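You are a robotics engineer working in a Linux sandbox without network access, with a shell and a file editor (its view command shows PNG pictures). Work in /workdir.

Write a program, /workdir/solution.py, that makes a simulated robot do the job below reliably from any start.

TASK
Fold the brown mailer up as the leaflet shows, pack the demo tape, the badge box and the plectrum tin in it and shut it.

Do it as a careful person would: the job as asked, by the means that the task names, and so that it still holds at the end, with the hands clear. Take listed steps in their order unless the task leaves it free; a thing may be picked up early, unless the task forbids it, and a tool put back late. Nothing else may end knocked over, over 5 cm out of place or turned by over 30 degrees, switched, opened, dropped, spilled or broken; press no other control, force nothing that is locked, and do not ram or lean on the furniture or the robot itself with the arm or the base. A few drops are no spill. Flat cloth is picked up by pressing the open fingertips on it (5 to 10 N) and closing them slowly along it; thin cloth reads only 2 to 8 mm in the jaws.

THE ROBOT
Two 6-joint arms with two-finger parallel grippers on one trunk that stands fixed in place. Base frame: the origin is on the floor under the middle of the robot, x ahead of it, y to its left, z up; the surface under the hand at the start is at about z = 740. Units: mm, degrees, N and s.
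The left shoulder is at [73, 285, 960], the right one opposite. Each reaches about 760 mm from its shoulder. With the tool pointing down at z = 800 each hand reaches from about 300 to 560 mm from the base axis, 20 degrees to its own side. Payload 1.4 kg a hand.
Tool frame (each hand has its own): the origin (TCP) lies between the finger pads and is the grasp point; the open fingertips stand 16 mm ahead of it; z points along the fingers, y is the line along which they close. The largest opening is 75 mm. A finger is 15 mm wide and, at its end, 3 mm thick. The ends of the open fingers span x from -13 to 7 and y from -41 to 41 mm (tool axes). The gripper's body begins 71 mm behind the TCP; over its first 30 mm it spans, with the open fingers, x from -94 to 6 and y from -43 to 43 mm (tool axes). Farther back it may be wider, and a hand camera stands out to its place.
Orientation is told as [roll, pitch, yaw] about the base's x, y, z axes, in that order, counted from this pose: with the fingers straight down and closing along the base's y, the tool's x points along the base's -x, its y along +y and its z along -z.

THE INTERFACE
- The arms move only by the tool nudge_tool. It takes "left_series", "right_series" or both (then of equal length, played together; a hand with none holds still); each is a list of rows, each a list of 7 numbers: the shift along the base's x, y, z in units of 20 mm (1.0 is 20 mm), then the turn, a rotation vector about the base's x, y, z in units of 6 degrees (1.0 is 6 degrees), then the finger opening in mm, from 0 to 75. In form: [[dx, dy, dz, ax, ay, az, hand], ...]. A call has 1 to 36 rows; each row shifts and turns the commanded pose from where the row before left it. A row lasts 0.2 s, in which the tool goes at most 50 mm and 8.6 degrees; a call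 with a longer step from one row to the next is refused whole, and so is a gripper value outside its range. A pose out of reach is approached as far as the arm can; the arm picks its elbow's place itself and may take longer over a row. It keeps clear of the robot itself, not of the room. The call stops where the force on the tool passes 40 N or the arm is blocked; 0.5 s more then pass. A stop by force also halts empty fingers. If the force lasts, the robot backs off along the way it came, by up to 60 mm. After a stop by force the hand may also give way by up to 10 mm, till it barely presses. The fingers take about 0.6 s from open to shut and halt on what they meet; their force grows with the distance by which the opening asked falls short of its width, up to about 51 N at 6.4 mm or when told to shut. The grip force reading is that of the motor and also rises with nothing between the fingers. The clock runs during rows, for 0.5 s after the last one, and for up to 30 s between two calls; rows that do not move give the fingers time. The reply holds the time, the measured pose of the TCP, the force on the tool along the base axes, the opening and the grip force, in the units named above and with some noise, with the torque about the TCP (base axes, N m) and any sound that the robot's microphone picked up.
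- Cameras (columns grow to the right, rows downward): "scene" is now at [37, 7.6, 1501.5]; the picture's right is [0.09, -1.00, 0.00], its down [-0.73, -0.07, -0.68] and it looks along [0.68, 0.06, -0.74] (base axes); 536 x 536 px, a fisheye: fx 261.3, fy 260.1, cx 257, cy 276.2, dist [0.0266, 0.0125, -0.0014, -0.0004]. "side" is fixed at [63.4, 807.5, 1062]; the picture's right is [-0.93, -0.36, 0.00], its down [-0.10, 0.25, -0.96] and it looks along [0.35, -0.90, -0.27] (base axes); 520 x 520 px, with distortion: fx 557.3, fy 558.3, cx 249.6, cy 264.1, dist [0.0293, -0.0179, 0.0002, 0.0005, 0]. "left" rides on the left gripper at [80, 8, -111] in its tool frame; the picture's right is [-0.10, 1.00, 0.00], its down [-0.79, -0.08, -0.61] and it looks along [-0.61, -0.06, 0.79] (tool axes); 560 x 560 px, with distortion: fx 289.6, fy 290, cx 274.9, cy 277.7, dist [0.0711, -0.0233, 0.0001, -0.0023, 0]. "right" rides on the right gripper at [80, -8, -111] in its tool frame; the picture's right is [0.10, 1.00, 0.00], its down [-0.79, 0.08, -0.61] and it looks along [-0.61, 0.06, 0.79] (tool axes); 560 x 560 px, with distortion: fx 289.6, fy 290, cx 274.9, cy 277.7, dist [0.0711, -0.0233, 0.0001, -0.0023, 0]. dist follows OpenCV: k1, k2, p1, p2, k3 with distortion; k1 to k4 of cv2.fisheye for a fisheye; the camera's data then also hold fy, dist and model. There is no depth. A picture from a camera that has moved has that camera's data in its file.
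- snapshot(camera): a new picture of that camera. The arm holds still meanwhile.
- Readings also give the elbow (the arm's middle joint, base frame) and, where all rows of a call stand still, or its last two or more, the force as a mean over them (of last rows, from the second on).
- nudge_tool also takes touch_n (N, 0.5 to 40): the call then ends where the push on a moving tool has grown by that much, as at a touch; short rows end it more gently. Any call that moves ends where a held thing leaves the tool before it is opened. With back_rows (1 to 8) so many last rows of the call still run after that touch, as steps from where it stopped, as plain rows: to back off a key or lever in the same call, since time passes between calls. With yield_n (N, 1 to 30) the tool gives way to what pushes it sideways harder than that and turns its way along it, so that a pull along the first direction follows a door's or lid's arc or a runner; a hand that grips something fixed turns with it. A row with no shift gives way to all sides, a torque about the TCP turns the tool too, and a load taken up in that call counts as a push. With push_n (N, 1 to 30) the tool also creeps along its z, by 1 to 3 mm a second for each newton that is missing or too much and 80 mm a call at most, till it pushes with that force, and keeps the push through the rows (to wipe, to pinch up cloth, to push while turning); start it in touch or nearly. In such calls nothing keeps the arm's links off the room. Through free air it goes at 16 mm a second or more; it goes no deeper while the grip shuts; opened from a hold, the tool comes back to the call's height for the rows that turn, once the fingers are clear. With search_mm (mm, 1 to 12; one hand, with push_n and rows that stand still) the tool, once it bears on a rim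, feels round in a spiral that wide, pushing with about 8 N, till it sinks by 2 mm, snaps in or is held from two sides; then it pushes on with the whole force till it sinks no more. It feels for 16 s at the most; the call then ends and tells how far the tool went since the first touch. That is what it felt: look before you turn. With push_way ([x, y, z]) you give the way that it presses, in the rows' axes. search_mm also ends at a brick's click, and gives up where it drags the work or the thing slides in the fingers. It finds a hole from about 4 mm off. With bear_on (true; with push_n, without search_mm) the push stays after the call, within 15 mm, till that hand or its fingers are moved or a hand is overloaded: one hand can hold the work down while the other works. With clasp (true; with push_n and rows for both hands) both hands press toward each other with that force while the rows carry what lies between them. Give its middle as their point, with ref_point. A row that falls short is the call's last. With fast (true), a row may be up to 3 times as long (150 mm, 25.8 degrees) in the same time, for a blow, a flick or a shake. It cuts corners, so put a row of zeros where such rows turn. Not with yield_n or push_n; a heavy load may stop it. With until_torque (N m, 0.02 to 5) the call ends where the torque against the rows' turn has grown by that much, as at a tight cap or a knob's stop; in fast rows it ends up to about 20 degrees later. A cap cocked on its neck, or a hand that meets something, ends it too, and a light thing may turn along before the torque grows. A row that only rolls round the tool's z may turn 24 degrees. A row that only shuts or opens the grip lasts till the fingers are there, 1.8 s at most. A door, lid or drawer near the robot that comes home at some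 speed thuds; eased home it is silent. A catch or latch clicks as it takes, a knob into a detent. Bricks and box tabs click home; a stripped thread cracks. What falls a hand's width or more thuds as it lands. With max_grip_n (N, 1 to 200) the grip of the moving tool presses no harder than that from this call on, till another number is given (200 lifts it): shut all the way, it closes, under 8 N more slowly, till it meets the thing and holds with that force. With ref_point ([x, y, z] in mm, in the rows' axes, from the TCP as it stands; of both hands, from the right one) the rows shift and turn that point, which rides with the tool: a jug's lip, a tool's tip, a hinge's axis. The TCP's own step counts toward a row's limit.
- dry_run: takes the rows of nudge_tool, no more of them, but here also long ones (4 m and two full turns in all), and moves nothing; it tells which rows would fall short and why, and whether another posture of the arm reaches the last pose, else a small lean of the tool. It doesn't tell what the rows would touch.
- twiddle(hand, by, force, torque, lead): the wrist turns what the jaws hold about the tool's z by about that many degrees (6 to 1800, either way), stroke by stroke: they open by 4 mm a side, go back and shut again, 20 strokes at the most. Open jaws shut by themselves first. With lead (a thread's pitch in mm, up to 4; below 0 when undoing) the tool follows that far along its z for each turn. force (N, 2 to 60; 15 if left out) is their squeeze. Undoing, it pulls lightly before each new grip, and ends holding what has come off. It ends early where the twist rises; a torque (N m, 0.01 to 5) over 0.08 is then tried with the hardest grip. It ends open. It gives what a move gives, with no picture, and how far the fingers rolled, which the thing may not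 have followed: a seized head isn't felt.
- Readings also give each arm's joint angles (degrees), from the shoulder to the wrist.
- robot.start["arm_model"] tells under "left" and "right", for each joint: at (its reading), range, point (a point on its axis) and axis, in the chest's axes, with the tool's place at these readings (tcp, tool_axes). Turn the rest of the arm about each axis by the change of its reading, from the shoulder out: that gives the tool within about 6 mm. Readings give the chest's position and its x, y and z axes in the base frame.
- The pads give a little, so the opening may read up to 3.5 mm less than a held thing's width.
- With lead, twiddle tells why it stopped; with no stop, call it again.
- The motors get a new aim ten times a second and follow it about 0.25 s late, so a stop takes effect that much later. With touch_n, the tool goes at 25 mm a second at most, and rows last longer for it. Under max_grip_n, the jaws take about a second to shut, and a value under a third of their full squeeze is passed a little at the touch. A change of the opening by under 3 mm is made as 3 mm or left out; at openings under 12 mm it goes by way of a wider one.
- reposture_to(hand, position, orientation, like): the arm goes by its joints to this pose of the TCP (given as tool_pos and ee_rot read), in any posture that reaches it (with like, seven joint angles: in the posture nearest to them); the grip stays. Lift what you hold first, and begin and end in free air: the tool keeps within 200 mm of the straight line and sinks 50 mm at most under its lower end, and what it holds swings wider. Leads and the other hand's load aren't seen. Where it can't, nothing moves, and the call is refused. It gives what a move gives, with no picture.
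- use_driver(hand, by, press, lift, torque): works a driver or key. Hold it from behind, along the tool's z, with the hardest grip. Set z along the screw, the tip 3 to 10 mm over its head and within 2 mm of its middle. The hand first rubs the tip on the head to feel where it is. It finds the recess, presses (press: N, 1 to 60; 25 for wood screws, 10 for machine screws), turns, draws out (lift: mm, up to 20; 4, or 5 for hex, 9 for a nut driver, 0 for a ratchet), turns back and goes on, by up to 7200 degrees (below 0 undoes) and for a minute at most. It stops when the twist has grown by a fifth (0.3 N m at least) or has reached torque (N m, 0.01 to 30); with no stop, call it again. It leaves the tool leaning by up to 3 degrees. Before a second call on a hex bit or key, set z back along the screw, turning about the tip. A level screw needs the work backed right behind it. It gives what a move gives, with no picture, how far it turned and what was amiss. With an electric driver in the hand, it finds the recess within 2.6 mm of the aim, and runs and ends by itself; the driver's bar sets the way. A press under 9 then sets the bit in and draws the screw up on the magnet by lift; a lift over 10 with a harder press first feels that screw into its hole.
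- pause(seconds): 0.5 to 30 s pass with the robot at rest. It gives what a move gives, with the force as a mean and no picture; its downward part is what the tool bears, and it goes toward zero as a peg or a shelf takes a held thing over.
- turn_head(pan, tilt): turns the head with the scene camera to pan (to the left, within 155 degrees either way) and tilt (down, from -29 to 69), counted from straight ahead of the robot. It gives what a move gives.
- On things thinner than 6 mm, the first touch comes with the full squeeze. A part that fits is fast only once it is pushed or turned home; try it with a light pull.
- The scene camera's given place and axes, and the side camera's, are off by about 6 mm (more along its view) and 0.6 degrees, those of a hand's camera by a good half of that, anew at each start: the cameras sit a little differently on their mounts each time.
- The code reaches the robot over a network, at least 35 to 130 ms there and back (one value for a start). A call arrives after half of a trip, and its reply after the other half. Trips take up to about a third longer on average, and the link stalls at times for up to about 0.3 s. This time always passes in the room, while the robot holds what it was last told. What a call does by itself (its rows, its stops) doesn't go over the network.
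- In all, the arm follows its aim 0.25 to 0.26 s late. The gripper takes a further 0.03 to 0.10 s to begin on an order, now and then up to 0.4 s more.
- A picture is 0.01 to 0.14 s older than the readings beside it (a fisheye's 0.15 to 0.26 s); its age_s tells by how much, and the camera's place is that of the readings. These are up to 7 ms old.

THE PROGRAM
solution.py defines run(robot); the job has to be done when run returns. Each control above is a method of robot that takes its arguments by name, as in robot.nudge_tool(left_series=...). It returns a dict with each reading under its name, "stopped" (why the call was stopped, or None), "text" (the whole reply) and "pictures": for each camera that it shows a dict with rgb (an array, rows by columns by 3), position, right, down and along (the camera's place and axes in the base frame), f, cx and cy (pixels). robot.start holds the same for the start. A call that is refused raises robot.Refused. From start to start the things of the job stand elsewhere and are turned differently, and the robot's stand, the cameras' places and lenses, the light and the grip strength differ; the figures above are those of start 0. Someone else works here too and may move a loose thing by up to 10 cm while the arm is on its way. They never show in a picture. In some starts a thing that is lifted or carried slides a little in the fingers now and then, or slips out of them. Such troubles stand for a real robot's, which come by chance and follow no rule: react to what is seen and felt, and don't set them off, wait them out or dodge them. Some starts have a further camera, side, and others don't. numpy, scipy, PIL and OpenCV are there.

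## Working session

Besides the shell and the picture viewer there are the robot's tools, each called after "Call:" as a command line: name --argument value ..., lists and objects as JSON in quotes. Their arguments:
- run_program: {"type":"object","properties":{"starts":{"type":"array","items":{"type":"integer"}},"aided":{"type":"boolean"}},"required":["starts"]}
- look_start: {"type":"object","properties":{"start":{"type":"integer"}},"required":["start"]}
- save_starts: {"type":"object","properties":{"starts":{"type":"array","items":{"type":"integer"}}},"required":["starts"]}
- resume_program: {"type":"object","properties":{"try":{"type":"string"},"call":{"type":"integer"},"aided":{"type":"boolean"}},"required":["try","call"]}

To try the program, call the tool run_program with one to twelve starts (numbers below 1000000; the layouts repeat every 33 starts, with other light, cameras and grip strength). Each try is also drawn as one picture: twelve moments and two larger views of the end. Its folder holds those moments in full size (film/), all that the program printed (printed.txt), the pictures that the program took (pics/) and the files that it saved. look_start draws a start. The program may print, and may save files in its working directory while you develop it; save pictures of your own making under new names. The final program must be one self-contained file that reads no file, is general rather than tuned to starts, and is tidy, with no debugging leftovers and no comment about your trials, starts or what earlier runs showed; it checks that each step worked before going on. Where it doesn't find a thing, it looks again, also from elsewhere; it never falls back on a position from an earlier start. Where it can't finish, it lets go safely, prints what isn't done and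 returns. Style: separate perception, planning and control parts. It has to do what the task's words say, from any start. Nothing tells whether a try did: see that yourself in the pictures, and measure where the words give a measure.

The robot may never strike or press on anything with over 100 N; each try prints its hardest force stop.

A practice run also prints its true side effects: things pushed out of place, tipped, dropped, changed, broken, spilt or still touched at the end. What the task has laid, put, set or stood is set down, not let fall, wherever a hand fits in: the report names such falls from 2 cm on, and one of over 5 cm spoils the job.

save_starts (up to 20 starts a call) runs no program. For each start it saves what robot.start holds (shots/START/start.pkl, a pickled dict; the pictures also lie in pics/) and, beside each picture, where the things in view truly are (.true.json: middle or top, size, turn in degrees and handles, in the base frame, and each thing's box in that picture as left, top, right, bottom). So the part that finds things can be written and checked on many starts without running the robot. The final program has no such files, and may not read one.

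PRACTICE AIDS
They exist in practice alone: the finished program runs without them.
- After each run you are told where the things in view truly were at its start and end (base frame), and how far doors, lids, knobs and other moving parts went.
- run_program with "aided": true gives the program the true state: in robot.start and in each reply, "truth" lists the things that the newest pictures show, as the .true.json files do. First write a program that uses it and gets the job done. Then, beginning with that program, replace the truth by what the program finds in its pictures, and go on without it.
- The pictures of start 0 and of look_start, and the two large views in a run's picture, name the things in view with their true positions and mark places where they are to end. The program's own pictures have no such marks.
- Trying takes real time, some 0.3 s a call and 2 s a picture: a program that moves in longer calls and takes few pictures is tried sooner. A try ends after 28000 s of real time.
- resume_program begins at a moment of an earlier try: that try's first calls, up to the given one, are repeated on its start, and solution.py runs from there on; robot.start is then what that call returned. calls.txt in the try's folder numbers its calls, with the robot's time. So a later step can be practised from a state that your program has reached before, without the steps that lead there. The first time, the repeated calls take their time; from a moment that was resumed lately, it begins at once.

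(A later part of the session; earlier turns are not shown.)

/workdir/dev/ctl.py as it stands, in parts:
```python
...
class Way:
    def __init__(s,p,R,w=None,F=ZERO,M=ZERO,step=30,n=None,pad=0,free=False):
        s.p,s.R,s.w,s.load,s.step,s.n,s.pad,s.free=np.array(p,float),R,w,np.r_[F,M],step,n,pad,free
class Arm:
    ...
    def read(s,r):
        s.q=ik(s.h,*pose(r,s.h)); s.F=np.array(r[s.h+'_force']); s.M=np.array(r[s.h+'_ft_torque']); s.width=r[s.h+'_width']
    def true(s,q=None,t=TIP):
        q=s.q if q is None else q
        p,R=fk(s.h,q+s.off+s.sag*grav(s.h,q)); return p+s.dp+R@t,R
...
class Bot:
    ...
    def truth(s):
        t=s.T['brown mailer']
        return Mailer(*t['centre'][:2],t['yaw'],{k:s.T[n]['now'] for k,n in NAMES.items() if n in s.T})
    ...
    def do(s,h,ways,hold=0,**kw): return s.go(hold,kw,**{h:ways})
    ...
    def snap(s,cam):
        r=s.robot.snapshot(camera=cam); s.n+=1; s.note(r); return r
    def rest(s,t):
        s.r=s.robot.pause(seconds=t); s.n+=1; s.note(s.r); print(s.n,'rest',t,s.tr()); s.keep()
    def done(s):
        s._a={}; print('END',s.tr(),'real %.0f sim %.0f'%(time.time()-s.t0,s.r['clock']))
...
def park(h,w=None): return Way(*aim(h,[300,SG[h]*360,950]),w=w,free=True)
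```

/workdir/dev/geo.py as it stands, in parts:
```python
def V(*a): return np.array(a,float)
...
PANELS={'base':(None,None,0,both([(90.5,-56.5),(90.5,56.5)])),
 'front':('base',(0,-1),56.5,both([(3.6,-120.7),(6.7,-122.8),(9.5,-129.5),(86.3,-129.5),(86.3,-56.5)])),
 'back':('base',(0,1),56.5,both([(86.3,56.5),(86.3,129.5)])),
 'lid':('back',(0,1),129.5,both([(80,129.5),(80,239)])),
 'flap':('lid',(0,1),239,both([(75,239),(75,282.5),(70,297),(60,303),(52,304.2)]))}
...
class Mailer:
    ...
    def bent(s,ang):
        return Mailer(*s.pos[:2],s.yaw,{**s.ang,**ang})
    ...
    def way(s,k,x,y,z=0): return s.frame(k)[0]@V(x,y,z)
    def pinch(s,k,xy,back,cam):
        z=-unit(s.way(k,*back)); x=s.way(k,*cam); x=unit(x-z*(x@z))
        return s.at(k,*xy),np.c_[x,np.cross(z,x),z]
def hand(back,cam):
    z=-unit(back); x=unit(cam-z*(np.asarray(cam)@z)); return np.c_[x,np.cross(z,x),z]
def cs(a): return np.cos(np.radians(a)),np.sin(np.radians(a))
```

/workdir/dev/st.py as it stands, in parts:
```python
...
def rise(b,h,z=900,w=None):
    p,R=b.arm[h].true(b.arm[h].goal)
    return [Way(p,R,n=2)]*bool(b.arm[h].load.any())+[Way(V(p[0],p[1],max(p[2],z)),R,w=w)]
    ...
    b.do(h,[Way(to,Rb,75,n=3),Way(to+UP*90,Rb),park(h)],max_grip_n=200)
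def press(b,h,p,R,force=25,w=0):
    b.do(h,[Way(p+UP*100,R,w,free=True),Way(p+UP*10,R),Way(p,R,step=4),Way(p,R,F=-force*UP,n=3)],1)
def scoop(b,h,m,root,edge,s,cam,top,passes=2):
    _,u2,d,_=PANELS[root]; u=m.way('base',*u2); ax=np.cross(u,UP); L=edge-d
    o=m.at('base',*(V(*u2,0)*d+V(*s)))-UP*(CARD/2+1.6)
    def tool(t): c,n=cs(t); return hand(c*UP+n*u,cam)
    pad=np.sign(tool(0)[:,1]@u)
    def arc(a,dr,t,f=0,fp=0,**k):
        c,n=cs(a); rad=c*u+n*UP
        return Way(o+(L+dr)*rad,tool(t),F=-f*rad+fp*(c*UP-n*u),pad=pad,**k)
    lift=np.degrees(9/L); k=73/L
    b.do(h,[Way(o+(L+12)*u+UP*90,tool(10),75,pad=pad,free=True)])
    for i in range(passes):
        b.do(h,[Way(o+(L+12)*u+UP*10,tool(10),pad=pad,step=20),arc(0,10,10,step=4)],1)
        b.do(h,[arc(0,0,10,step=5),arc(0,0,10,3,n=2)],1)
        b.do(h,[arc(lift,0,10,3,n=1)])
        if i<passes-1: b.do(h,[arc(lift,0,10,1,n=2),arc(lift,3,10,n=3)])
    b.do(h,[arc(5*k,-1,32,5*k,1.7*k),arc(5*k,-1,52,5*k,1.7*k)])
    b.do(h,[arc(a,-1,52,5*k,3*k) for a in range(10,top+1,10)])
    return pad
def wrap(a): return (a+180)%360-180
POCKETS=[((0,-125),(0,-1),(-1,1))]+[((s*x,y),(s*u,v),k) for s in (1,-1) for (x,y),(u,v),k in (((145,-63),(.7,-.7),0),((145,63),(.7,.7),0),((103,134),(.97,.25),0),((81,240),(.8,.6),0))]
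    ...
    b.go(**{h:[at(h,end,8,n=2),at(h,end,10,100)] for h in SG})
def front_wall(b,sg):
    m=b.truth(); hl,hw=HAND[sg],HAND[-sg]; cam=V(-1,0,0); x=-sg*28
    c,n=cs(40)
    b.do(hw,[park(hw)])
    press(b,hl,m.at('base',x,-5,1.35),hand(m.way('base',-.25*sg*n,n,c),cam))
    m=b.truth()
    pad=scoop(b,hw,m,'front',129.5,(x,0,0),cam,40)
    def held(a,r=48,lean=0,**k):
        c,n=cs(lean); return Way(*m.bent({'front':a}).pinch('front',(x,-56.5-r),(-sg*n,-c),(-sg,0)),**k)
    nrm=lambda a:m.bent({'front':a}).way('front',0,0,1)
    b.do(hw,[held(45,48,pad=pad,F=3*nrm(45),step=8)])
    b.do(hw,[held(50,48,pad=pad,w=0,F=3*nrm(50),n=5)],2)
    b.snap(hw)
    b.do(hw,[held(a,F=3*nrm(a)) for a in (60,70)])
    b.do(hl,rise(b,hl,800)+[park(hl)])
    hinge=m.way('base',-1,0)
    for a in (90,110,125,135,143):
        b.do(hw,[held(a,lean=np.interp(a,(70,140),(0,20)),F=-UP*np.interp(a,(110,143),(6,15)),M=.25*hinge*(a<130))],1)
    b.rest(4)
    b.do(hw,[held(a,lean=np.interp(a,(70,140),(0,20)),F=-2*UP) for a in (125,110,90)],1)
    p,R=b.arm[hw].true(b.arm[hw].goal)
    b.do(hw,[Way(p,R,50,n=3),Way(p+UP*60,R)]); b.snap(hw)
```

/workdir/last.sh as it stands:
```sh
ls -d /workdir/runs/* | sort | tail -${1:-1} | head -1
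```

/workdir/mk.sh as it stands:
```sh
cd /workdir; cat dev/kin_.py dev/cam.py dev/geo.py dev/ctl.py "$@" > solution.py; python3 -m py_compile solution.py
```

Call:
resume_program --try "027_start31" --call 30 --aided true

```text
start 31: the program ran to its end; ended at 130 s after 26 calls; force stops 0; side effects: mo box is still touched; picture: runs/029_start31/film.png
truly, at the start (base frame, mm): brown mailer middle [425.0, -23.0, 741.0], turned -86.0 degrees; demo tape middle [535.0, 317.0, 775.0], turned -55.0 degrees; brown mailer inside top [429.0, -23.0, 743.0], turned -86.0 degrees; badge box middle [358.0, -341.0, 749.0], turned 90.0 degrees; plectrum tin middle [563.0, -209.0, 748.0], turned 96.0 degrees; brown mailer left front ear middle [326.0, 82.0, 741.0], turned to -0.0 degrees (shut 90.0, open 0.0); brown mailer left outer wall middle [416.0, 104.0, 741.0], turned to -0.0 degrees (shut 90.0, open 0.0); brown mailer left wall top middle [413.0, 144.0, 741.0], turned to 0.0 degrees (shut 90.0, open 0.0); brown mailer front wall middle [333.0, -30.0, 741.0], turned to -0.0 degrees (shut 90.0, open 0.0); brown mailer left inner wall middle [410.0, 183.0, 741.0], turned to 0.0 degrees (shut 90.0, open 0.0); brown mailer right front ear middle [342.0, -142.0, 741.0], turned to -0.0 degrees (shut 90.0, open 0.0); brown mailer right inner wall middle [441.0, -229.0, 741.0], turned to 0.0 degrees (shut 90.0, open 0.0); brown mailer right wall top middle [438.0, -190.0, 741.0], turned to 0.0 degrees (shut 90.0, open 0.0); brown mailer right outer wall middle [435.0, -150.0, 741.0], turned to -0.0 degrees (shut 90.0, open 0.0); brown mailer left back ear middle [508.0, 96.0, 741.0], turned to 0.0 degrees (shut 90.0, open 0.0); brown mailer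 back wall middle [518.0, -16.0, 741.0], turned to -0.0 degrees (shut 90.0, open 0.0)
truly, at the end (base frame, mm): brown mailer middle [365.0, -103.0, 741.0], turned -3.0 degrees; demo tape middle [377.0, 469.0, 775.0], turned 21.0 degrees; brown mailer inside top [366.0, -99.0, 743.0], turned -3.0 degrees; badge box middle [341.0, -495.0, 749.0], turned -180.0 degrees; plectrum tin middle [445.0, -492.0, 748.0], turned 0.0 degrees; brown mailer front wall middle [360.0, -195.0, 747.0], turned to 9.1 degrees (shut 90.0, open 0.0); brown mailer back wall middle [370.0, -10.0, 741.0], turned to 0.0 degrees (shut 90.0, open 0.0); brown mailer left outer wall middle [238.0, -96.0, 741.0], turned to -0.1 degrees (shut 90.0, open 0.0); brown mailer left front ear middle [248.0, -188.0, 747.0], turned to 0.0 degrees (shut 90.0, open 0.0); brown mailer left back ear middle [258.0, -6.0, 742.0], turned to 0.0 degrees (shut 90.0, open 0.0); brown mailer left wall top middle [198.0, -94.0, 741.0], turned to 0.1 degrees (shut 90.0, open 0.0); brown mailer right front ear middle [473.0, -200.0, 747.0], turned to 0.1 degrees (shut 90.0, open 0.0); brown mailer right outer wall middle [493.0, -110.0, 742.0], turned to 0.0 degrees (shut 90.0, open 0.0); brown mailer right back ear middle [483.0, -18.0, 742.0], turned to 0.1 degrees (shut 90.0, open 0.0); brown mailer lid middle [375.0, 81.0, 742.0], turned to -0.0 degrees (shut 90.0, open 0.0); brown mailer left lid wing middle [269.0, 86.0, 742.0], turned to 0.1 degrees (shut 90.0, open 0.0)
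truly, parts that move: brown mailer left front ear turns from 90 (shut) to 0 (open) degrees: -0 at the start, -0 to -0 on the way, 0 at the end; brown mailer left outer wall turns from 90 (shut) to 0 (open) degrees: -0 at the start, -0.1 to -0 on the way, -0.1 at the end; brown mailer left wall top turns from 90 (shut) to 0 (open) degrees: 0 at the start, 0 to 0.1 on the way, 0.1 at the end; brown mailer front wall turns from 90 (shut) to 0 (open) degrees: -0 at the start, -0 to 29.7 on the way, 9.1 at the end; brown mailer left inner wall turns from 90 (shut) to 0 (open) degrees: 0 at the start, 0 to 0 on the way, 0 at the end; brown mailer right front ear turns from 90 (shut) to 0 (open) degrees: -0 at the start, -0 to 0.1 on the way, 0.1 at the end; brown mailer right inner wall turns from 90 (shut) to 0 (open) degrees: 0 at the start, 0 to 0 on the way, 0 at the end; brown mailer right wall top turns from 90 (shut) to 0 (open) degrees: 0 at the start, 0 to 0.1 on the way, 0.1 at the end
```

```bash
cd /workdir; cut -c1-320 $(sh last.sh)/log.txt
```

```text
resumed /workdir/runs/027_start31/state.pkl 30
31 l(-34,1,-6) F(1,1,22) e(-6,6,-7) r(2,1,-0) w0.0 [365 -103 -3]   
32 r(-29,-142,85) F(0,-0,-0) e(-1,-1,-2) r(-0,0,-0) w74.7 [365 -103 -3]   
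33 r(-30,-127,-4) F(-0,-8,3) e(-2,2,-1) r(0,0,-0) w75.0 [365 -103 -3]   
34 r(-29,-126,3) F(0,-5,-2) e(-1,3,-2) r(0,0,-0) w75.0 [365 -103 -3] front=5  
35 r(-29,-126,8) F(-1,-7,-2) e(-1,3,-1) r(1,0,-0) w75.0 [365 -103 -3] front=9  
36 r(-29,-125,14) F(-0,-7,-3) e(-1,3,-1) r(1,-0,-0) w75.0 [365 -103 -3] front=13  
37 r(-29,-124,18) F(0,-8,-3) e(-1,2,-1) r(1,-0,-0) w75.0 [365 -103 -3] front=17  
38 r(-23,-90,28) F(1,-1,-0) e(5,34,4) r(7,-1,0) w74.7 [365 -103 -3] front=1  
39 r(-30,-135,29) F(1,-0,-1) e(-2,4,-1) r(1,0,0) w74.7 [365 -103 -3]   
   rest 0.8
40 r(-29,-127,-2) F(-2,-6,2) e(-1,3,1) r(0,0,-0) w75.0 [365 -103 -3]   
41 r(-29,-126,4) F(0,-6,-1) e(-1,3,-0) r(0,0,-0) w75.0 [365 -103 -3] front=5  
42 r(-17,-97,11) F(1,-0,-0) e(11,32,1) r(6,-2,-0) w74.7 [365 -103 -3] front=3  
43 r(-17,-92,16) F(0,0,-0) e(11,35,1) r(7,-2,-0) w74.7 [365 -103 -3]   
44 r(-16,-89,22) F(0,-1,-1) e(12,37,2) r(8,-2,-0) w74.7 [365 -103 -3]   
45 r(-17,-86,26) F(1,-0,-2) e(11,38,2) r(8,-2,-0) w74.7 [365 -103 -3]   
46 r(-17,-83,30) F(1,-1,-1) e(11,39,1) r(8,-2,-0) w74.7 [365 -103 -3]   
47 r(-30,-135,36) F(2,-0,-0) e(-2,1,0) r(0,0,0) w74.7 [365 -103 -3]   
   rest 3.4
48 r(-30,-126,-3) F(-0,-6,0) e(-2,3,-0) r(0,0,-0) w75.0 [365 -103 -3]   
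49 r(-30,-126,4) F(0,-6,-2) e(-2,3,-1) r(1,1,-0) w75.0 [365 -103 -3] front=8  
50 r(-30,-125,10) F(-1,-5,-2) e(-2,4,-0) r(1,0,-0) w75.0 [365 -103 -3] front=13  
51 r(-29,-123,14) F(-0,-5,-3) e(-1,4,-0) r(1,0,-0) w75.0 [365 -103 -3] front=17  
52 r(-29,-121,19) F(0,-7,-2) e(-1,5,-0) r(1,0,-0) w75.0 [365 -103 -3] front=21  
53 r(-29,-119,24) F(-0,-6,-2) e(-1,5,-0) r(1,0,0) w75.0 [365 -103 -3] front=25  
54 r(-29,-117,29) F(-1,-6,-1) e(-1,5,0) r(1,0,-0) w75.0 [365 -103 -3] front=30  
55 r(-29,-136,36) F(-1,1,-1) e(-1,0,-0) r(-0,-0,0) w74.7 [365 -103 -3] front=9  
   rest 9.1
END [365 -103 -3] front=9 real 40 sim 130
```

```bash
cd /workdir; python3 - <<'EOF'
s=open('dev/ctl.py').read()
s=s.replace("pad=0,free=False):\n","pad=0,free=False,at=None):\n        if at is not None: M=M+np.cross(at-p,F)/1000\n")
open('dev/ctl.py','w').write(s)
s=open('dev/st.py').read()
i=s.index('def scoop'); j=s.index('def wrap')
s=s[:i]+s[j:]
s=s[:s.index('def front_wall')]
s=s.replace("force=25,w=0","force=22,w=0")
s+='''
class Edge:
    """poses of the outer finger's pad at the free edge of a flat-lying flap"""
    def __init__(s,m,root,edge,along,cam):
        _,u,d,_=PANELS[root]; s.u=m.way('base',*u); s.L=edge-d; s.cam=cam
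        s.o=m.at('base',*(V(*u)*d+along),-CARD/2); s.pad=np.sign(s.tool(0)[:,1]@s.u)
    def tool(s,t): c,n=cs(t); return hand(c*UP+n*s.u,s.cam)
    def at(s,a,dr,t,f=0,fp=0,z=0,**k):
        c,n=cs(a); rad=c*s.u+n*UP
        return Way(s.o+(s.L+dr)*rad+UP*z,s.tool(t),F=-f*rad+fp*(c*UP-n*s.u),pad=s.pad,**k)
def flick(b,h,e,push,load,top):
    b.do(h,[e.at(0,14,10,z=80,w=75,free=True)])
    for i in range(4):
        b.do(h,[e.at(0,14,10,z=14,step=20),e.at(0,12,10,z=-1.5,step=5),e.at(0,0,10,2,z=-1.5,step=6),e.at(0,0,10,push,z=-1,n=2)],1)
        b.do(h,[e.at(top*k/4,0,10,push,load*min(k/2.5,1),n=1) for k in (1,2,3,4)])
        a=b.arm[h]; r=np.linalg.norm(a.true(t=a.tip)[0]-e.o)
        if r>e.L-13:
            b.do(h,[e.at(top*.6,0,10,push*.7,load/2,n=1),e.at(top*.25,0,10,push/3,n=1),e.at(top*.25,16,10,n=2)]); return True
        b.do(h,[e.at(top,16,10,n=2)])
    return False
def front_wall(b,sg):
    m=b.truth(); hl,h=HAND[sg],HAND[-sg]; x=-sg*30
    c,n=cs(40)
    press(b,hl,m.at('base',x,-5,1.35),hand(m.way('base',-.25*sg*n,n,c),V(-1,0,0)))
    m=b.truth(); e=Edge(m,'front',129.5,V(x,0),m.way('base',-sg,0))
    flick(b,h,e,7,4.5,33)
    b.do(h,[e.at(0,14,50,z=6),e.at(0,8,50,z=1,step=5),e.at(0,-8,50,1,z=1,step=6)])
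    nrm=lambda a:m.bent({'front':a}).way('front',0,0,1)
    def held(a,r=48,lean=0,**k):
        c,n=cs(lean); return Way(*m.bent({'front':a}).pinch('front',(x,-56.5-r),(-sg*n,-c),(-sg,0)),**k)
    b.do(h,[e.at(10,-12,50,2,2),e.at(25,-18,50,2,4),held(42,pad=e.pad,F=4*nrm(42),step=8)])
    b.do(h,[held(48,pad=e.pad,w=0,F=3*nrm(48),n=5)],2)
    b.do(h,[held(a,F=3*nrm(a)) for a in (60,70)])
    b.do(hl,rise(b,hl,800)+[park(hl)])
    hinge=m.way('base',-1,0)
    for a in (90,110,125,135,143):
        b.do(h,[held(a,lean=np.interp(a,(70,140),(0,20)),F=-UP*np.interp(a,(110,135,143),(6,7,15)),M=.25*hinge*(a<130))],1)
    b.rest(4)
    b.do(h,[held(a,lean=np.interp(a,(70,140),(0,20)),F=-2*UP) for a in (125,110,90)],1)
    p,R=b.arm[h].true(b.arm[h].goal)
    b.do(h,[Way(p,R,50,n=3),Way(p+UP*60,R)]); b.snap(h)
def back_wall(b,sg):
    m=b.truth(); h,hl=HAND[sg],HAND[-sg]; x=-sg*30
    press(b,hl,m.at('base',x,0,1.35),hand(m.way('base',-.15*sg,0,1),m.way('base',-sg,0)))
    m=b.truth(); e=Edge(m,'back',304.2,V(x,0),m.way('base',-sg,0))
    flick(b,h,e,4,1.3,38)
    b.do(h,[e.at(0,14,50,z=6),e.at(0,8,50,z=1,step=5),e.at(0,-15,50,1,z=1,step=6)])
    b.do(h,[e.at(a,-25,np.interp(a,(40,85),(50,25)),0,1.3) for a in range(10,86,15)],1)
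    b.do(h,[e.at(a,-25,np.interp(a,(40,85),(50,25))) for a in (70,55,40,28)]+[e.at(28,25,50),e.at(45,60,45)]); b.snap(h)
    back_over(b,sg)
def back_over(b,sg):
    m=b.truth(); h,hl=HAND[sg],HAND[-sg]; a0,l0=m.ang['back'],m.ang['lid']; wing=('wing',-sg); c,n=cs(25)
    def held(a,l,out=0,down=0,**k):
        mm=m.bent({'back':a,'lid':l}); p,R=mm.pinch('lid',(-sg*100,195),(-sg*n,c),(-sg,0))
        Mb=np.clip(.007*(a-a0),0,.27); Ml=np.clip(.015*(l-l0),-.27,.27); top=mm.at('back',-sg*90,129.5)
        F=(Mb-Ml)/.073*mm.way('back',0,0,1)
        if a>115: F=-UP*(Mb-Ml)/.073/cs(180-a)[0]
        return Way(p-R[:,2]*out,R,F=F-down*(UP if a>115 else mm.way('back',0,1)),M=Ml*m.way('base',1,0),at=top,**k)
    b.do(h,[held(a0,l0,60,w=50),held(a0,l0,step=15)],1)
    b.do(h,[held(a0,l0,w=0,n=1)])
    b.do(h,[held(60,l0,down=2),held(75,0,down=4),held(85,-5,down=10)],1)
    b.do(hl,rise(b,hl,900)+[park(hl)])
    for a,l,d in ((100,-10,12),(115,-22,10),(130,-42,0),(138,-55,2),(143,-62,10)):
        b.do(h,[held(a,l,down=d)],1)
    b.rest(4)
    ws=[held(a,l) for a,l in ((130,-55),(110,-42),(88,-28))]
    b.do(h,[Way(w.p,w.R,F=-2*UP) for w in ws],1)
    p,R=ws[-1].p,ws[-1].R
    b.do(h,[Way(p,R,50,n=3),Way(p-60*R[:,2],R)]); b.snap(h)
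'''
open('dev/st.py','w').write(s)
EOF
cat > dev/e8.py <<'EOF'
def run(robot):
    b=Bot(robot)
    front_wall(b,1)
    back_wall(b,1)
    b.done()
EOF
sh mk.sh dev/st.py dev/e8.py
```

```text
(no output)
```

Call:
resume_program --try "027_start31" --call 30 --aided true

```text
start 31: the program ran to its end; ended at 181 s after 44 calls; force stops 0; side effects: mo box is still touched; picture: runs/030_start31/film.png
truly, at the start (base frame, mm): brown mailer middle [425.0, -23.0, 741.0], turned -86.0 degrees; demo tape middle [535.0, 317.0, 775.0], turned -55.0 degrees; brown mailer inside top [429.0, -23.0, 743.0], turned -86.0 degrees; badge box middle [358.0, -341.0, 749.0], turned 90.0 degrees; plectrum tin middle [563.0, -209.0, 748.0], turned 96.0 degrees; brown mailer left front ear middle [326.0, 82.0, 741.0], turned to -0.0 degrees (shut 90.0, open 0.0); brown mailer left outer wall middle [416.0, 104.0, 741.0], turned to -0.0 degrees (shut 90.0, open 0.0); brown mailer left wall top middle [413.0, 144.0, 741.0], turned to 0.0 degrees (shut 90.0, open 0.0); brown mailer front wall middle [333.0, -30.0, 741.0], turned to -0.0 degrees (shut 90.0, open 0.0); brown mailer left inner wall middle [410.0, 183.0, 741.0], turned to 0.0 degrees (shut 90.0, open 0.0); brown mailer right front ear middle [342.0, -142.0, 741.0], turned to -0.0 degrees (shut 90.0, open 0.0); brown mailer right inner wall middle [441.0, -229.0, 741.0], turned to 0.0 degrees (shut 90.0, open 0.0); brown mailer right wall top middle [438.0, -190.0, 741.0], turned to 0.0 degrees (shut 90.0, open 0.0); brown mailer right outer wall middle [435.0, -150.0, 741.0], turned to -0.0 degrees (shut 90.0, open 0.0); brown mailer left back ear middle [508.0, 96.0, 741.0], turned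 to 0.0 degrees (shut 90.0, open 0.0); brown mailer back wall middle [518.0, -16.0, 741.0], turned to -0.0 degrees (shut 90.0, open 0.0)
truly, at the end (base frame, mm): brown mailer middle [373.0, -109.0, 741.0], turned -4.0 degrees; demo tape middle [377.0, 469.0, 775.0], turned 21.0 degrees; brown mailer inside top [373.0, -105.0, 743.0], turned -4.0 degrees; badge box middle [341.0, -495.0, 749.0], turned -180.0 degrees; plectrum tin middle [445.0, -492.0, 748.0], turned 0.0 degrees; brown mailer front wall middle [368.0, -171.0, 777.0], turned to 80.9 degrees (shut 90.0, open 0.0); brown mailer left outer wall middle [246.0, -99.0, 742.0], turned to 0.2 degrees (shut 90.0, open 0.0); brown mailer back wall middle [380.0, -16.0, 741.0], turned to 0.0 degrees (shut 90.0, open 0.0); brown mailer left front ear middle [255.0, -162.0, 776.0], turned to -1.1 degrees (shut 90.0, open 0.0); brown mailer left back ear middle [268.0, -9.0, 742.0], turned to 0.2 degrees (shut 90.0, open 0.0); brown mailer left wall top middle [206.0, -96.0, 742.0], turned to -0.1 degrees (shut 90.0, open 0.0); brown mailer right front ear middle [480.0, -179.0, 776.0], turned to 0.3 degrees (shut 90.0, open 0.0); brown mailer right outer wall middle [500.0, -119.0, 742.0], turned to 0.1 degrees (shut 90.0, open 0.0); brown mailer right back ear middle [492.0, -26.0, 742.0], turned to 1.1 degrees (shut 90.0, open 0.0); brown mailer left inner wall middle [167.0, -93.0, 742.0], turned to -0.2 degrees (shut 90.0, open 0.0); brown mailer lid middle [387.0, 74.0, 754.0], turned to 12.7 degrees (shut 90.0, open 0.0)
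truly, parts that move: brown mailer left front ear turns from 90 (shut) to 0 (open) degrees: -0 at the start, -9.5 to -0 on the way, -1.1 at the end; brown mailer left outer wall turns from 90 (shut) to 0 (open) degrees: -0 at the start, -1.5 to 0.6 on the way, 0.2 at the end; brown mailer left wall top turns from 90 (shut) to 0 (open) degrees: 0 at the start, -0.1 to 0.1 on the way, -0.1 at the end; brown mailer front wall turns from 90 (shut) to 0 (open) degrees: -0 at the start, -0 to 141.1 on the way, 80.9 at the end; brown mailer left inner wall turns from 90 (shut) to 0 (open) degrees: 0 at the start, -0.2 to 0 on the way, -0.2 at the end; brown mailer right front ear turns from 90 (shut) to 0 (open) degrees: -0 at the start, -9.5 to 0.3 on the way, 0.3 at the end; brown mailer right inner wall turns from 90 (shut) to 0 (open) degrees: 0 at the start, 0 to 0 on the way, -0 at the end; brown mailer right wall top turns from 90 (shut) to 0 (open) degrees: 0 at the start, 0 to 0.2 on the way, 0.2 at the end
```

```bash
cd /workdir; cut -c1-260 $(sh last.sh)/log.txt
```

```text
resumed /workdir/runs/027_start31/state.pkl 30
31 l(-37,1,-6) F(0,2,23) e(-7,6,-7) r(2,1,-0) w0.0 [365 -103 -3]   
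32 r(-32,-144,77) F(-0,-1,0) e(-2,-1,-1) r(-0,0,-0) w75.0 [365 -103 -3]   
33 r(-32,-127,-3) F(-1,-7,-0) e(-2,2,-1) r(1,0,-0) w75.0 [365 -103 -3]   
34 r(-25,-85,42) F(-1,0,0) e(5,33,3) r(7,-1,0) w75.0 [365 -103 -3] front=4  
35 r(-31,-127,47) F(-1,0,0) e(-1,4,-0) r(1,0,0) w75.0 [365 -103 -3]   
36 r(-31,-126,-3) F(-2,-8,-0) e(-1,3,-1) r(1,0,-0) w75.0 [365 -103 -3]   
37 r(-30,-111,38) F(-0,-6,-1) e(0,7,-1) r(1,-1,-0) w75.0 [365 -103 -3] front=39  
38 r(-34,-144,9) F(1,1,-1) e(-4,1,-2) r(-0,0,-0) w75.0 [365 -103 -3] front=16  
39 r(-32,-118,-0) F(1,-2,-2) e(-2,4,0) r(1,0,-0) w75.0 [365 -103 -3]   
40 r(-32,-95,32) F(1,-5,-1) e(-1,-3,-0) r(-0,0,-0) w75.0 [365 -103 -3] front=43  
41 r(-32,-90,35) F(-2,-4,0) e(-1,-1,-0) r(-1,0,-0) w2.5 [366 -103 -3] front=49  
42 r(-31,-73,46) F(-1,-4,-0) e(-0,0,1) r(0,-0,-0) w2.5 [366 -103 -3] front=70  
43 l(-90,448,211) F(-2,-1,-2) e(-1,1,2) r(0,-0,-0) w0.0 [366 -91 -3 T2] front=66 back=2  
44 r(-34,-62,51) F(-0,-0,9) e(-6,10,3) r(3,2,-1) w2.5 [365 -88 -4 T3] front=86  
45 r(-31,-43,47) F(0,1,8) e(-3,13,2) r(3,1,-1) w2.5 [364 -87 -3 T2] front=106  
46 r(-28,-30,39) F(-1,2,8) e(-0,14,-0) r(3,0,-0) w2.5 [364 -87 -3] front=121  
47 r(-28,-21,32) F(-1,0,8) e(-2,9,-2) r(2,0,-0) w2.5 [361 -95 -2] front=133  
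48 r(-29,-14,25) F(1,1,16) e(-3,11,-4) r(3,0,-1) w2.5 [361 -95 -2] front=140 fear+=-5 fear-=-5 outer-=-2  
49 rest 4 [361 -95 -2] front=141 fear+=-10 fear-=-10 outer-=-1
50 r(-26,-55,52) F(1,-0,2) e(11,-1,4) r(-1,-3,-1) w2.5 [373 -106 -4 T2] front=91 bear+=2 outer+=2 fear-=-1  
51 r(-37,-55,107) F(-0,-0,-0) e(-0,-0,-1) r(0,-0,0) w49.9 [373 -106 -4] front=81 bear+=1 outer-=-2  
53 r(-35,-0,-3) F(3,0,20) e(-5,-0,-4) r(-0,1,-0) w0.0 [373 -106 -4] outer-=1  
54 l(-33,320,79) F(-2,1,1) e(-3,2,1) r(0,0,-0) w74.7 [373 -106 -4] bear+?=1  
55 l(-32,305,-2) F(-0,6,-0) e(-2,1,1) r(-0,0,0) w75.0 [373 -106 -4]   
56 l(-28,238,152) F(-2,1,-1) e(2,-14,1) r(-3,-1,-0) w74.7 [373 -106 -4] back=1 lid=-1 flap=1 bear+=1  
57 l(-33,314,42) F(1,-0,-1) e(-3,-3,0) r(-1,0,-0) w74.7 [373 -106 -4] bear+?=1  
58 l(-30,305,-0) F(-2,9,4) e(-0,16,0) r(3,0,1) w75.0 [373 -106 -4] flap=0  
59 l(-32,111,214) F(-3,3,-1) e(-1,32,-7) r(-6,-0,-0) w74.7 [373 -109 -4] lid=13 flap?=0 bear+=1  ['ched as far as the arm can: row 11 (row 11: the arm would meet the other arm; short by 7.0 mm and 1.0 degrees)']
60 l(-30,273,214) F(-0,0,-0) e(0,-4,-2) r(0,0,-0) w74.7 [373 -109 -4]   
62 l(-94,242,91) F(-1,1,2) e(6,49,77) r(11,4,-7) w49.9 [373 -109 -4] bear+?=1  ["ed as far as the arm can: row 6 (row 6: the arm would meet the robot's body; short by 17.0 mm and 3.0 degrees)"]
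63 l(-96,242,91) F(-0,1,1) e(4,48,77) r(10,5,-7) w0.0 [373 -109 -4]   ["ed as far as the arm can: row 1 (row 1: the arm would meet the robot's body; short by 45.0 mm and 6.0 degrees)"]
64 l(-118,34,133) F(-1,2,-1) e(-18,-40,-4) r(-10,4,-2) w0.0 [373 -109 -4] bear+=1  
65 r(-35,1,-3) F(1,0,20) e(20,256,-212) r(-2,-8,10) w0.0 [373 -109 -4]   ['ached as far as the arm can: row 1 (row 1: the arm would meet the other arm; short by 25.0 mm and 4.0 degrees)']
66 l(-118,34,133) F(-0,2,-0) e(-18,-10,-4) r(-20,4,-1) w0.0 [373 -109 -4]   ['ached as far as the arm can: row 1 (row 1: the arm would meet the other arm; short by 17.0 mm and 7.0 degrees)']
67 l(-118,33,133) F(-2,1,-0) e(-18,11,1) r(-23,4,-1) w0.0 [373 -109 -4]   ['ached as far as the arm can: row 1 (row 1: the arm would meet the other arm; short by 12.0 mm and 7.0 degrees)']
68 l(-118,33,133) F(-0,1,-0) e(-18,22,12) r(-18,4,-1) w0.0 [373 -109 -4]   ['ached as far as the arm can: row 1 (row 1: the arm would meet the other arm; short by 10.0 mm and 5.0 degrees)']
69 l(-118,33,133) F(-1,2,-0) e(-18,23,19) r(-13,4,-2) w0.0 [373 -109 -4]   ['ached as far as the arm can: row 1 (row 1: the arm would meet the other arm; short by 18.0 mm and 6.0 degrees)']
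70 l(-118,33,133) F(-1,1,0) e(-18,25,25) r(-11,4,-2) w0.0 [373 -109 -4]   ['ached as far as the arm can: row 1 (row 1: the arm would meet the other arm; short by 28.0 mm and 7.0 degrees)']
71 rest 4 [373 -109 -4] 
72 l(-118,33,133) F(-0,2,0) e(-18,-59,4) r(10,3,-2) w0.0 [373 -109 -4]   ['ached as far as the arm can: row 1 (row 1: the arm would meet the other arm; short by 29.0 mm and 8.0 degrees)']
73 l(-123,115,178) F(1,-2,-0) e(2,-4,1) r(0,-0,0) w49.9 [373 -109 -4]   
END [373 -109 -4] front=81 lid=13 bear+=1 fear-=-1 real 136 sim 181
```

```bash
cd /workdir; ls; ls dev tools tmp | head -100; cat mk.sh last.sh show.sh; wc -l dev/*.py
```

```text
__pycache__
dev
last.sh
mk.sh
pics
runs
shots
show.sh
solution.py
start0
tmp
tools
dev:
base.py
cam.py
ctl.py
e1.py
e2.py
e3.py
e4.py
e5.py
e6.py
e7.py
e8.py
flat.py
geo.py
kin.py
kin_.py
st.py

tmp:
a.py
g.py
log.txt
m.png
m2.png
m3.png
p1.py

tools:
chk.py
common.py
kin0.py
mont.py
ortho.py
summ.py
cd /workdir; cat dev/kin_.py dev/cam.py dev/geo.py dev/ctl.py "$@" > solution.py; python3 -m py_compile solution.py
ls -d /workdir/runs/* | sort | tail -${1:-1} | head -1
cd /workdir; R=$(sh last.sh); cut -c1-260 $R/log.txt | tail -${3:-80}; python3 tools/mont.py tmp/m.png ${1:-4} ${2:-0.75} $(ls $R/pics/*png | grep -v 000_ | tail -${4:-16})
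   52 dev/base.py
   32 dev/cam.py
  122 dev/ctl.py
   35 dev/e1.py
   21 dev/e2.py
   32 dev/e3.py
   27 dev/e4.py
   40 dev/e5.py
   25 dev/e6.py
   30 dev/e7.py
    5 dev/e8.py
   45 dev/flat.py
   38 dev/geo.py
   50 dev/kin.py
   37 dev/kin_.py
  113 dev/st.py
  704 total
```

```bash
cd /workdir; cat dev/geo.py dev/ctl.py
```

```text
def V(*a): return np.array(a,float)
def unit(v): return np.asarray(v,float)/np.linalg.norm(v)
def turn(axis,a): return Rot.from_rotvec(np.radians(a)*unit(axis)).as_matrix()
TABLE=740.; CARD=2.7; UP=V(0,0,1)
def both(half): return half+[(-x,y) for x,y in half[::-1]]
PANELS={'base':(None,None,0,both([(90.5,-56.5),(90.5,56.5)])),
 'front':('base',(0,-1),56.5,both([(3.6,-120.7),(6.7,-122.8),(9.5,-129.5),(86.3,-129.5),(86.3,-56.5)])),
 'back':('base',(0,1),56.5,both([(86.3,56.5),(86.3,129.5)])),
 'lid':('back',(0,1),129.5,both([(80,129.5),(80,239)])),
 'flap':('lid',(0,1),239,both([(75,239),(75,282.5),(70,297),(60,303),(52,304.2)]))}
for s in (1,-1):
    for name,parent,d,poly in (
        ('fear','front',87.5,[(87.5,-128),(114.3,-125.8),(139.5,-112),(139.5,-64.3),(135.8,-60.3),(87.5,-60.3)]),
        ('bear','back',87.5,[(87.5,128),(114.3,125.8),(139.5,112),(139.5,64.3),(135.8,60.3),(87.5,60.3)]),
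        ('outer','base',90.5,[(90.5,-58),(164,-58),(164,58),(90.5,58)]),
        ('top',('outer',s),164,[(164,-55),(170.5,-55),(170.5,55),(164,55)]),
        ('inner',('top',s),170.5,[(170.5,-54),(242.5,-51),(242.5,-41),(244.5,-38.5),(244.5,-21),(242.5,-19),(242.5,19),(244.5,21),(244.5,38.5),(242.5,41),(242.5,51),(170.5,54)]),
        ('wing','lid',80,[(80,133.8),(90,135.5),(100,139),(111,146),(122.5,155.8),(133.8,168.8),(142.6,180.5),(142.6,212),(80,232.5)])):
        PANELS[name,s]=(parent,(s,0),d,[(s*x,y) for x,y in poly])
class Mailer:
    def __init__(s,x,y,yaw,ang=None):
        s.pos=V(x,y,TABLE+CARD/2); s.yaw=yaw; s.ang={k:0. for k in PANELS}; s.ang.update(ang or {})
    def bent(s,ang):
        return Mailer(*s.pos[:2],s.yaw,{**s.ang,**ang})
    def frame(s,k='base'):
        parent,u,d,_=PANELS[k]
        if parent is None: return Rz(s.yaw),s.pos
        R,p=s.frame(parent); u=V(*u,0); T=turn(np.cross(u,UP),s.ang[k])
        return R@T,p+R@(d*u-T@(d*u))
    def at(s,k,x,y,z=0):
        R,p=s.frame(k); return p+R@V(x,y,z)
    def way(s,k,x,y,z=0): return s.frame(k)[0]@V(x,y,z)
    def pinch(s,k,xy,back,cam):
        z=-unit(s.way(k,*back)); x=s.way(k,*cam); x=unit(x-z*(x@z))
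        return s.at(k,*xy),np.c_[x,np.cross(z,x),z]
def hand(back,cam):
    z=-unit(back); x=unit(cam-z*(np.asarray(cam)@z)); return np.c_[x,np.cross(z,x),z]
def cs(a): return np.cos(np.radians(a)),np.sin(np.radians(a))
import pickle,builtins,time
_LOG=open('log.txt','w')
def print(*a,**k): builtins.print(*a,**k,file=_LOG,flush=True)
np.set_printoptions(precision=1,suppress=True,linewidth=200)
def pose(r,h):
    return np.array(r[h+'_tool_pos']), Rot.from_euler('xyz',r[h+'_ee_rot'],degrees=True).as_matrix()@R0
def grav(h,q):
    p,R,P=fk(h,q,True); s=SG[h]; W=P[3]
    coms=[(P[0]+P[1])/2,(P[1]+P[2])/2,(P[2]+P[3])/2,W+R@[0,0,70]]; ms=[1.4,1.0,0.5,1.0]
    n=Rz(-s*q[0])@[0,1,0]; a5=Rz(-s*q[0])@Ry(q[1]+q[2]+q[3])@[-s,0,0]
    t=[0]
    for j in range(3): t.append(sum(np.cross(coms[k]-P[j],[0,0,-9.81*ms[k]])@n for k in range(j,4))/1000)
    t.append(np.cross(coms[3]-W,[0,0,-9.81])@a5/1000); t.append(0)
    return np.array(t)
def jac(h,q,t=(0,0,0)):
    p,R,P=fk(h,q,True); s=SG[h]; p=p+R@np.array(t,float)
    n=Rz(-s*q[0])@[0,1,0]; a5=Rz(-s*q[0])@Ry(q[1]+q[2]+q[3])@[-s,0,0]
    ax=np.array([[0,0,-s],n,n,n,a5,R@Rx(-90*s)@[0,1,0]]); at=np.array([[60,300*s,960],P[0],P[1],P[2],P[3],P[3]])
    return np.r_[np.cross(ax,p-at).T/1000,ax.T]
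FRIC=V(.26,.7,.45,.35,.45,.4)
KP=V(85,85,85,11,11,11)
TIP=V(0,0,16); ZERO=np.zeros(3)
OTHER={'left':'right','right':'left'}; HAND={1:'left',-1:'right'}
CAL31={'left':(V(0.01,1.30,-1.25,1.34,1.20,-0.57),V(0,-0.07,0.21,0.13,-0.12,0)),'right':(V(0,0.88,-0.28,1.43,1.26,1.60),V(0,0.01,0.01,0.63,0.03,0))}
class Way:
    def __init__(s,p,R,w=None,F=ZERO,M=ZERO,step=30,n=None,pad=0,free=False,at=None):
        if at is not None: M=M+np.cross(at-p,F)/1000
        s.p,s.R,s.w,s.load,s.step,s.n,s.pad,s.free=np.array(p,float),R,w,np.r_[F,M],step,n,pad,free
class Arm:
    def __init__(s,h,r):
        s.h=h; s.off,s.sag=CAL31[h]; s.dp=V(5,0,0); s.read(r); s.w=r[h+'_width']; s.reset(r)
    def reset(s,r):
        s.cmd=pose(r,s.h); s.goal=s.q.copy(); s.load=np.zeros(6); s.dir=np.zeros(6); s.tip=TIP
    def read(s,r):
        s.q=ik(s.h,*pose(r,s.h)); s.F=np.array(r[s.h+'_force']); s.M=np.array(r[s.h+'_ft_torque']); s.width=r[s.h+'_width']
    def true(s,q=None,t=TIP):
        q=s.q if q is None else q
        p,R=fk(s.h,q+s.off+s.sag*grav(s.h,q)); return p+s.dp+R@t,R
    def solve(s,p,R,t=TIP):
        q=ik(s.h,p-s.dp-R@t,R); return q-s.off-s.sag*grav(s.h,q-s.off)
    def plan(s,ways):
        out=[]
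        for wp in ways:
            w0=s.w; w1=w0 if wp.w is None else wp.w; tip=lambda u: TIP+[0,wp.pad*(w0+(w1-w0)*u)/2,0]
            qa=s.goal; p0,Ra=s.true(qa,tip(0)); rv=Rot.from_matrix(wp.R@Ra.T).as_rotvec()
            qb=s.solve(wp.p,wp.R,tip(1))
            n=wp.n or int(max(np.linalg.norm(wp.p-p0)/(45 if wp.free else wp.step),np.degrees(np.linalg.norm(rv))/7.5))+1
            for k in range(1,n+1):
                u=k/n
                q=qa+(qb-qa)*u if wp.free else s.solve(p0+(wp.p-p0)*u,Rot.from_rotvec(rv*u).as_matrix()@Ra,tip(u))
                s.dir=np.clip(s.dir+(q-s.goal)/.15,-1,1); s.goal=q
                out.append((q+FRIC*s.dir+np.degrees(jac(s.h,q,tip(u)).T@(s.load+(wp.load-s.load)*u)/KP),w0+(w1-w0)*u if wp.pad else w1))
            s.load,s.w,s.tip=wp.load,w1,tip(1)
        return out
    def rows(s,qs):
        out=[]
        for q,w in qs:
            p,R=fk(s.h,q); d=p-s.cmd[0]; rv=np.degrees(Rot.from_matrix(R@s.cmd[1].T).as_rotvec())
            n=int(max(np.linalg.norm(d)/49.5,np.linalg.norm(rv)/8.55))+1
            out+=[[float(x) for x in (*(d/20/n),*(rv/6/n),w)] for _ in range(n)]; s.cmd=(p,R)
        return out
NAMES={'front':'front wall','back':'back wall','lid':'lid','flap':'tuck flap'}
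for s_,n_ in ((1,'right'),(-1,'left')):
    for k_,v_ in dict(fear='front ear',bear='back ear',outer='outer wall',top='wall top',inner='inner wall',wing='lid wing').items(): NAMES[k_,s_]=n_+' '+v_
def short(k): return k if isinstance(k,str) else k[0]+'+-'[k[1]<0]
class Bot:
    def __init__(s,robot):
        s.robot=robot; s.r=robot.start; s.n=0; s.T={}; s.arm={h:Arm(h,s.r) for h in SG}; s.note(s.r); s.t0=time.time(); s.states={}; s.mem={}
        if s.r['clock']>0:
            import glob
            for f in sorted(glob.glob('/workdir/runs/*/state.pkl'))[::-1]:
                st=pickle.load(open(f,'rb')); key=(s.r['clock'],tuple(s.r['left_tool_pos']),tuple(s.r['right_tool_pos']))
                k=sorted([k for k in st if abs(k[0]-key[0])<1.5 and np.allclose(k[1:],key[1:],atol=.8)],key=lambda k:abs(k[0]-key[0]))
                if k:
                    d=pickle.loads(st[k[0]]); s.n=d['n']; s.T=d['T']; s.mem=d.get('mem',{})
                    for h in SG: s.arm[h].__dict__.update(d[h])
                    print('resumed',f,s.n); break
    def keep(s):
        s.states[(s.r['clock'],tuple(s.r['left_tool_pos']),tuple(s.r['right_tool_pos']))]=pickle.dumps(dict(n=s.n,T=s.T,mem=s.mem,**{h:s.arm[h].__dict__ for h in SG}))
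        pickle.dump(s.states,open('state.pkl','wb'))
    def note(s,r):
        for t in r.get('truth',[]): s.T[t['name'].replace('brown mailer ','')]=t
    def truth(s):
        t=s.T['brown mailer']
        return Mailer(*t['centre'][:2],t['yaw'],{k:s.T[n]['now'] for k,n in NAMES.items() if n in s.T})
    def tr(s):
        m=s.truth(); t=s.T['brown mailer']; seen={t['name'].replace('brown mailer ','') for t in s.r.get('truth',[])}
        a={short(k)+'?'*(NAMES[k] not in seen):round(v) for k,v in m.ang.items() if abs(v)>=.5}; old=getattr(s,'_a',{}); s._a=a
        return '[%d %d %d%s] '%(*m.pos[:2],m.yaw,' T%d'%t['tilt'] if t['tilt'] else '')+' '.join(f'{k}={v}' for k,v in a.items() if old.get(k)!=v)
    def go(s,hold=0,kw={},**ways):
        return s.send({h:s.arm[h].rows(s.arm[h].plan(w)) for h,w in ways.items()},hold,**kw)
    def do(s,h,ways,hold=0,**kw): return s.go(hold,kw,**{h:ways})
    def send(s,rows,hold=0,**kw):
        n=max(map(len,rows.values()))+hold
        for h in rows: rows[h]+=[[0]*6+[s.arm[h].w]]*(n-len(rows[h]))
        bad=[]
        for i in range(0,n,36):
            s.r=s.robot.nudge_tool(**{h+'_series':rows[h][i:i+36] for h in rows},**kw); s.n+=1
            bad+=[l[-110:] for l in s.r['text'].split('\n') if 'reach' in l or 'ound' in l or 'heard' in l or 'click' in l]
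            if s.r['stopped'] or 'out of reach' in s.r['text']: break
        s.note(s.r)
        for h,a in s.arm.items(): a.read(s.r)
        m=s.truth(); I=lambda v:'('+','.join('%.0f'%x for x in v)+')'
        out=[]
        for h in rows:
            a=s.arm[h]; p,R=a.true(t=a.tip); pg,Rg=a.true(a.goal,a.tip); loc=lambda v:v@Rz(m.yaw)
            out.append(f'{h[0]}{I(loc(p-m.pos))} F{I(loc(a.F))} e{I(loc(p-pg))} r{I(loc(np.degrees(Rot.from_matrix(R@Rg.T).as_rotvec())))} w{a.width:.1f}')
        print(s.n,*out,s.tr(),(s.r['stopped'] or '')[:200],bad or '')
        if s.r['stopped'] or 'out of reach' in s.r['text']:
            for h in rows: s.arm[h].reset(s.r)
        s.keep()
        return s.r
    def snap(s,cam):
        r=s.robot.snapshot(camera=cam); s.n+=1; s.note(r); return r
    def rest(s,t):
        s.r=s.robot.pause(seconds=t); s.n+=1; s.note(s.r); print(s.n,'rest',t,s.tr()); s.keep()
    def done(s):
        s._a={}; print('END',s.tr(),'real %.0f sim %.0f'%(time.time()-s.t0,s.r['clock']))
def aim(h,p,tilt=0,roll=0):
    a=np.degrees(np.arctan2(p[1]-300*SG[h],p[0]-60))
    return (np.array(p,float),Rz(a)@Ry(-tilt)@R0@Rz(roll))
def park(h,w=None): return Way(*aim(h,[300,SG[h]*360,950]),w=w,free=True)
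```

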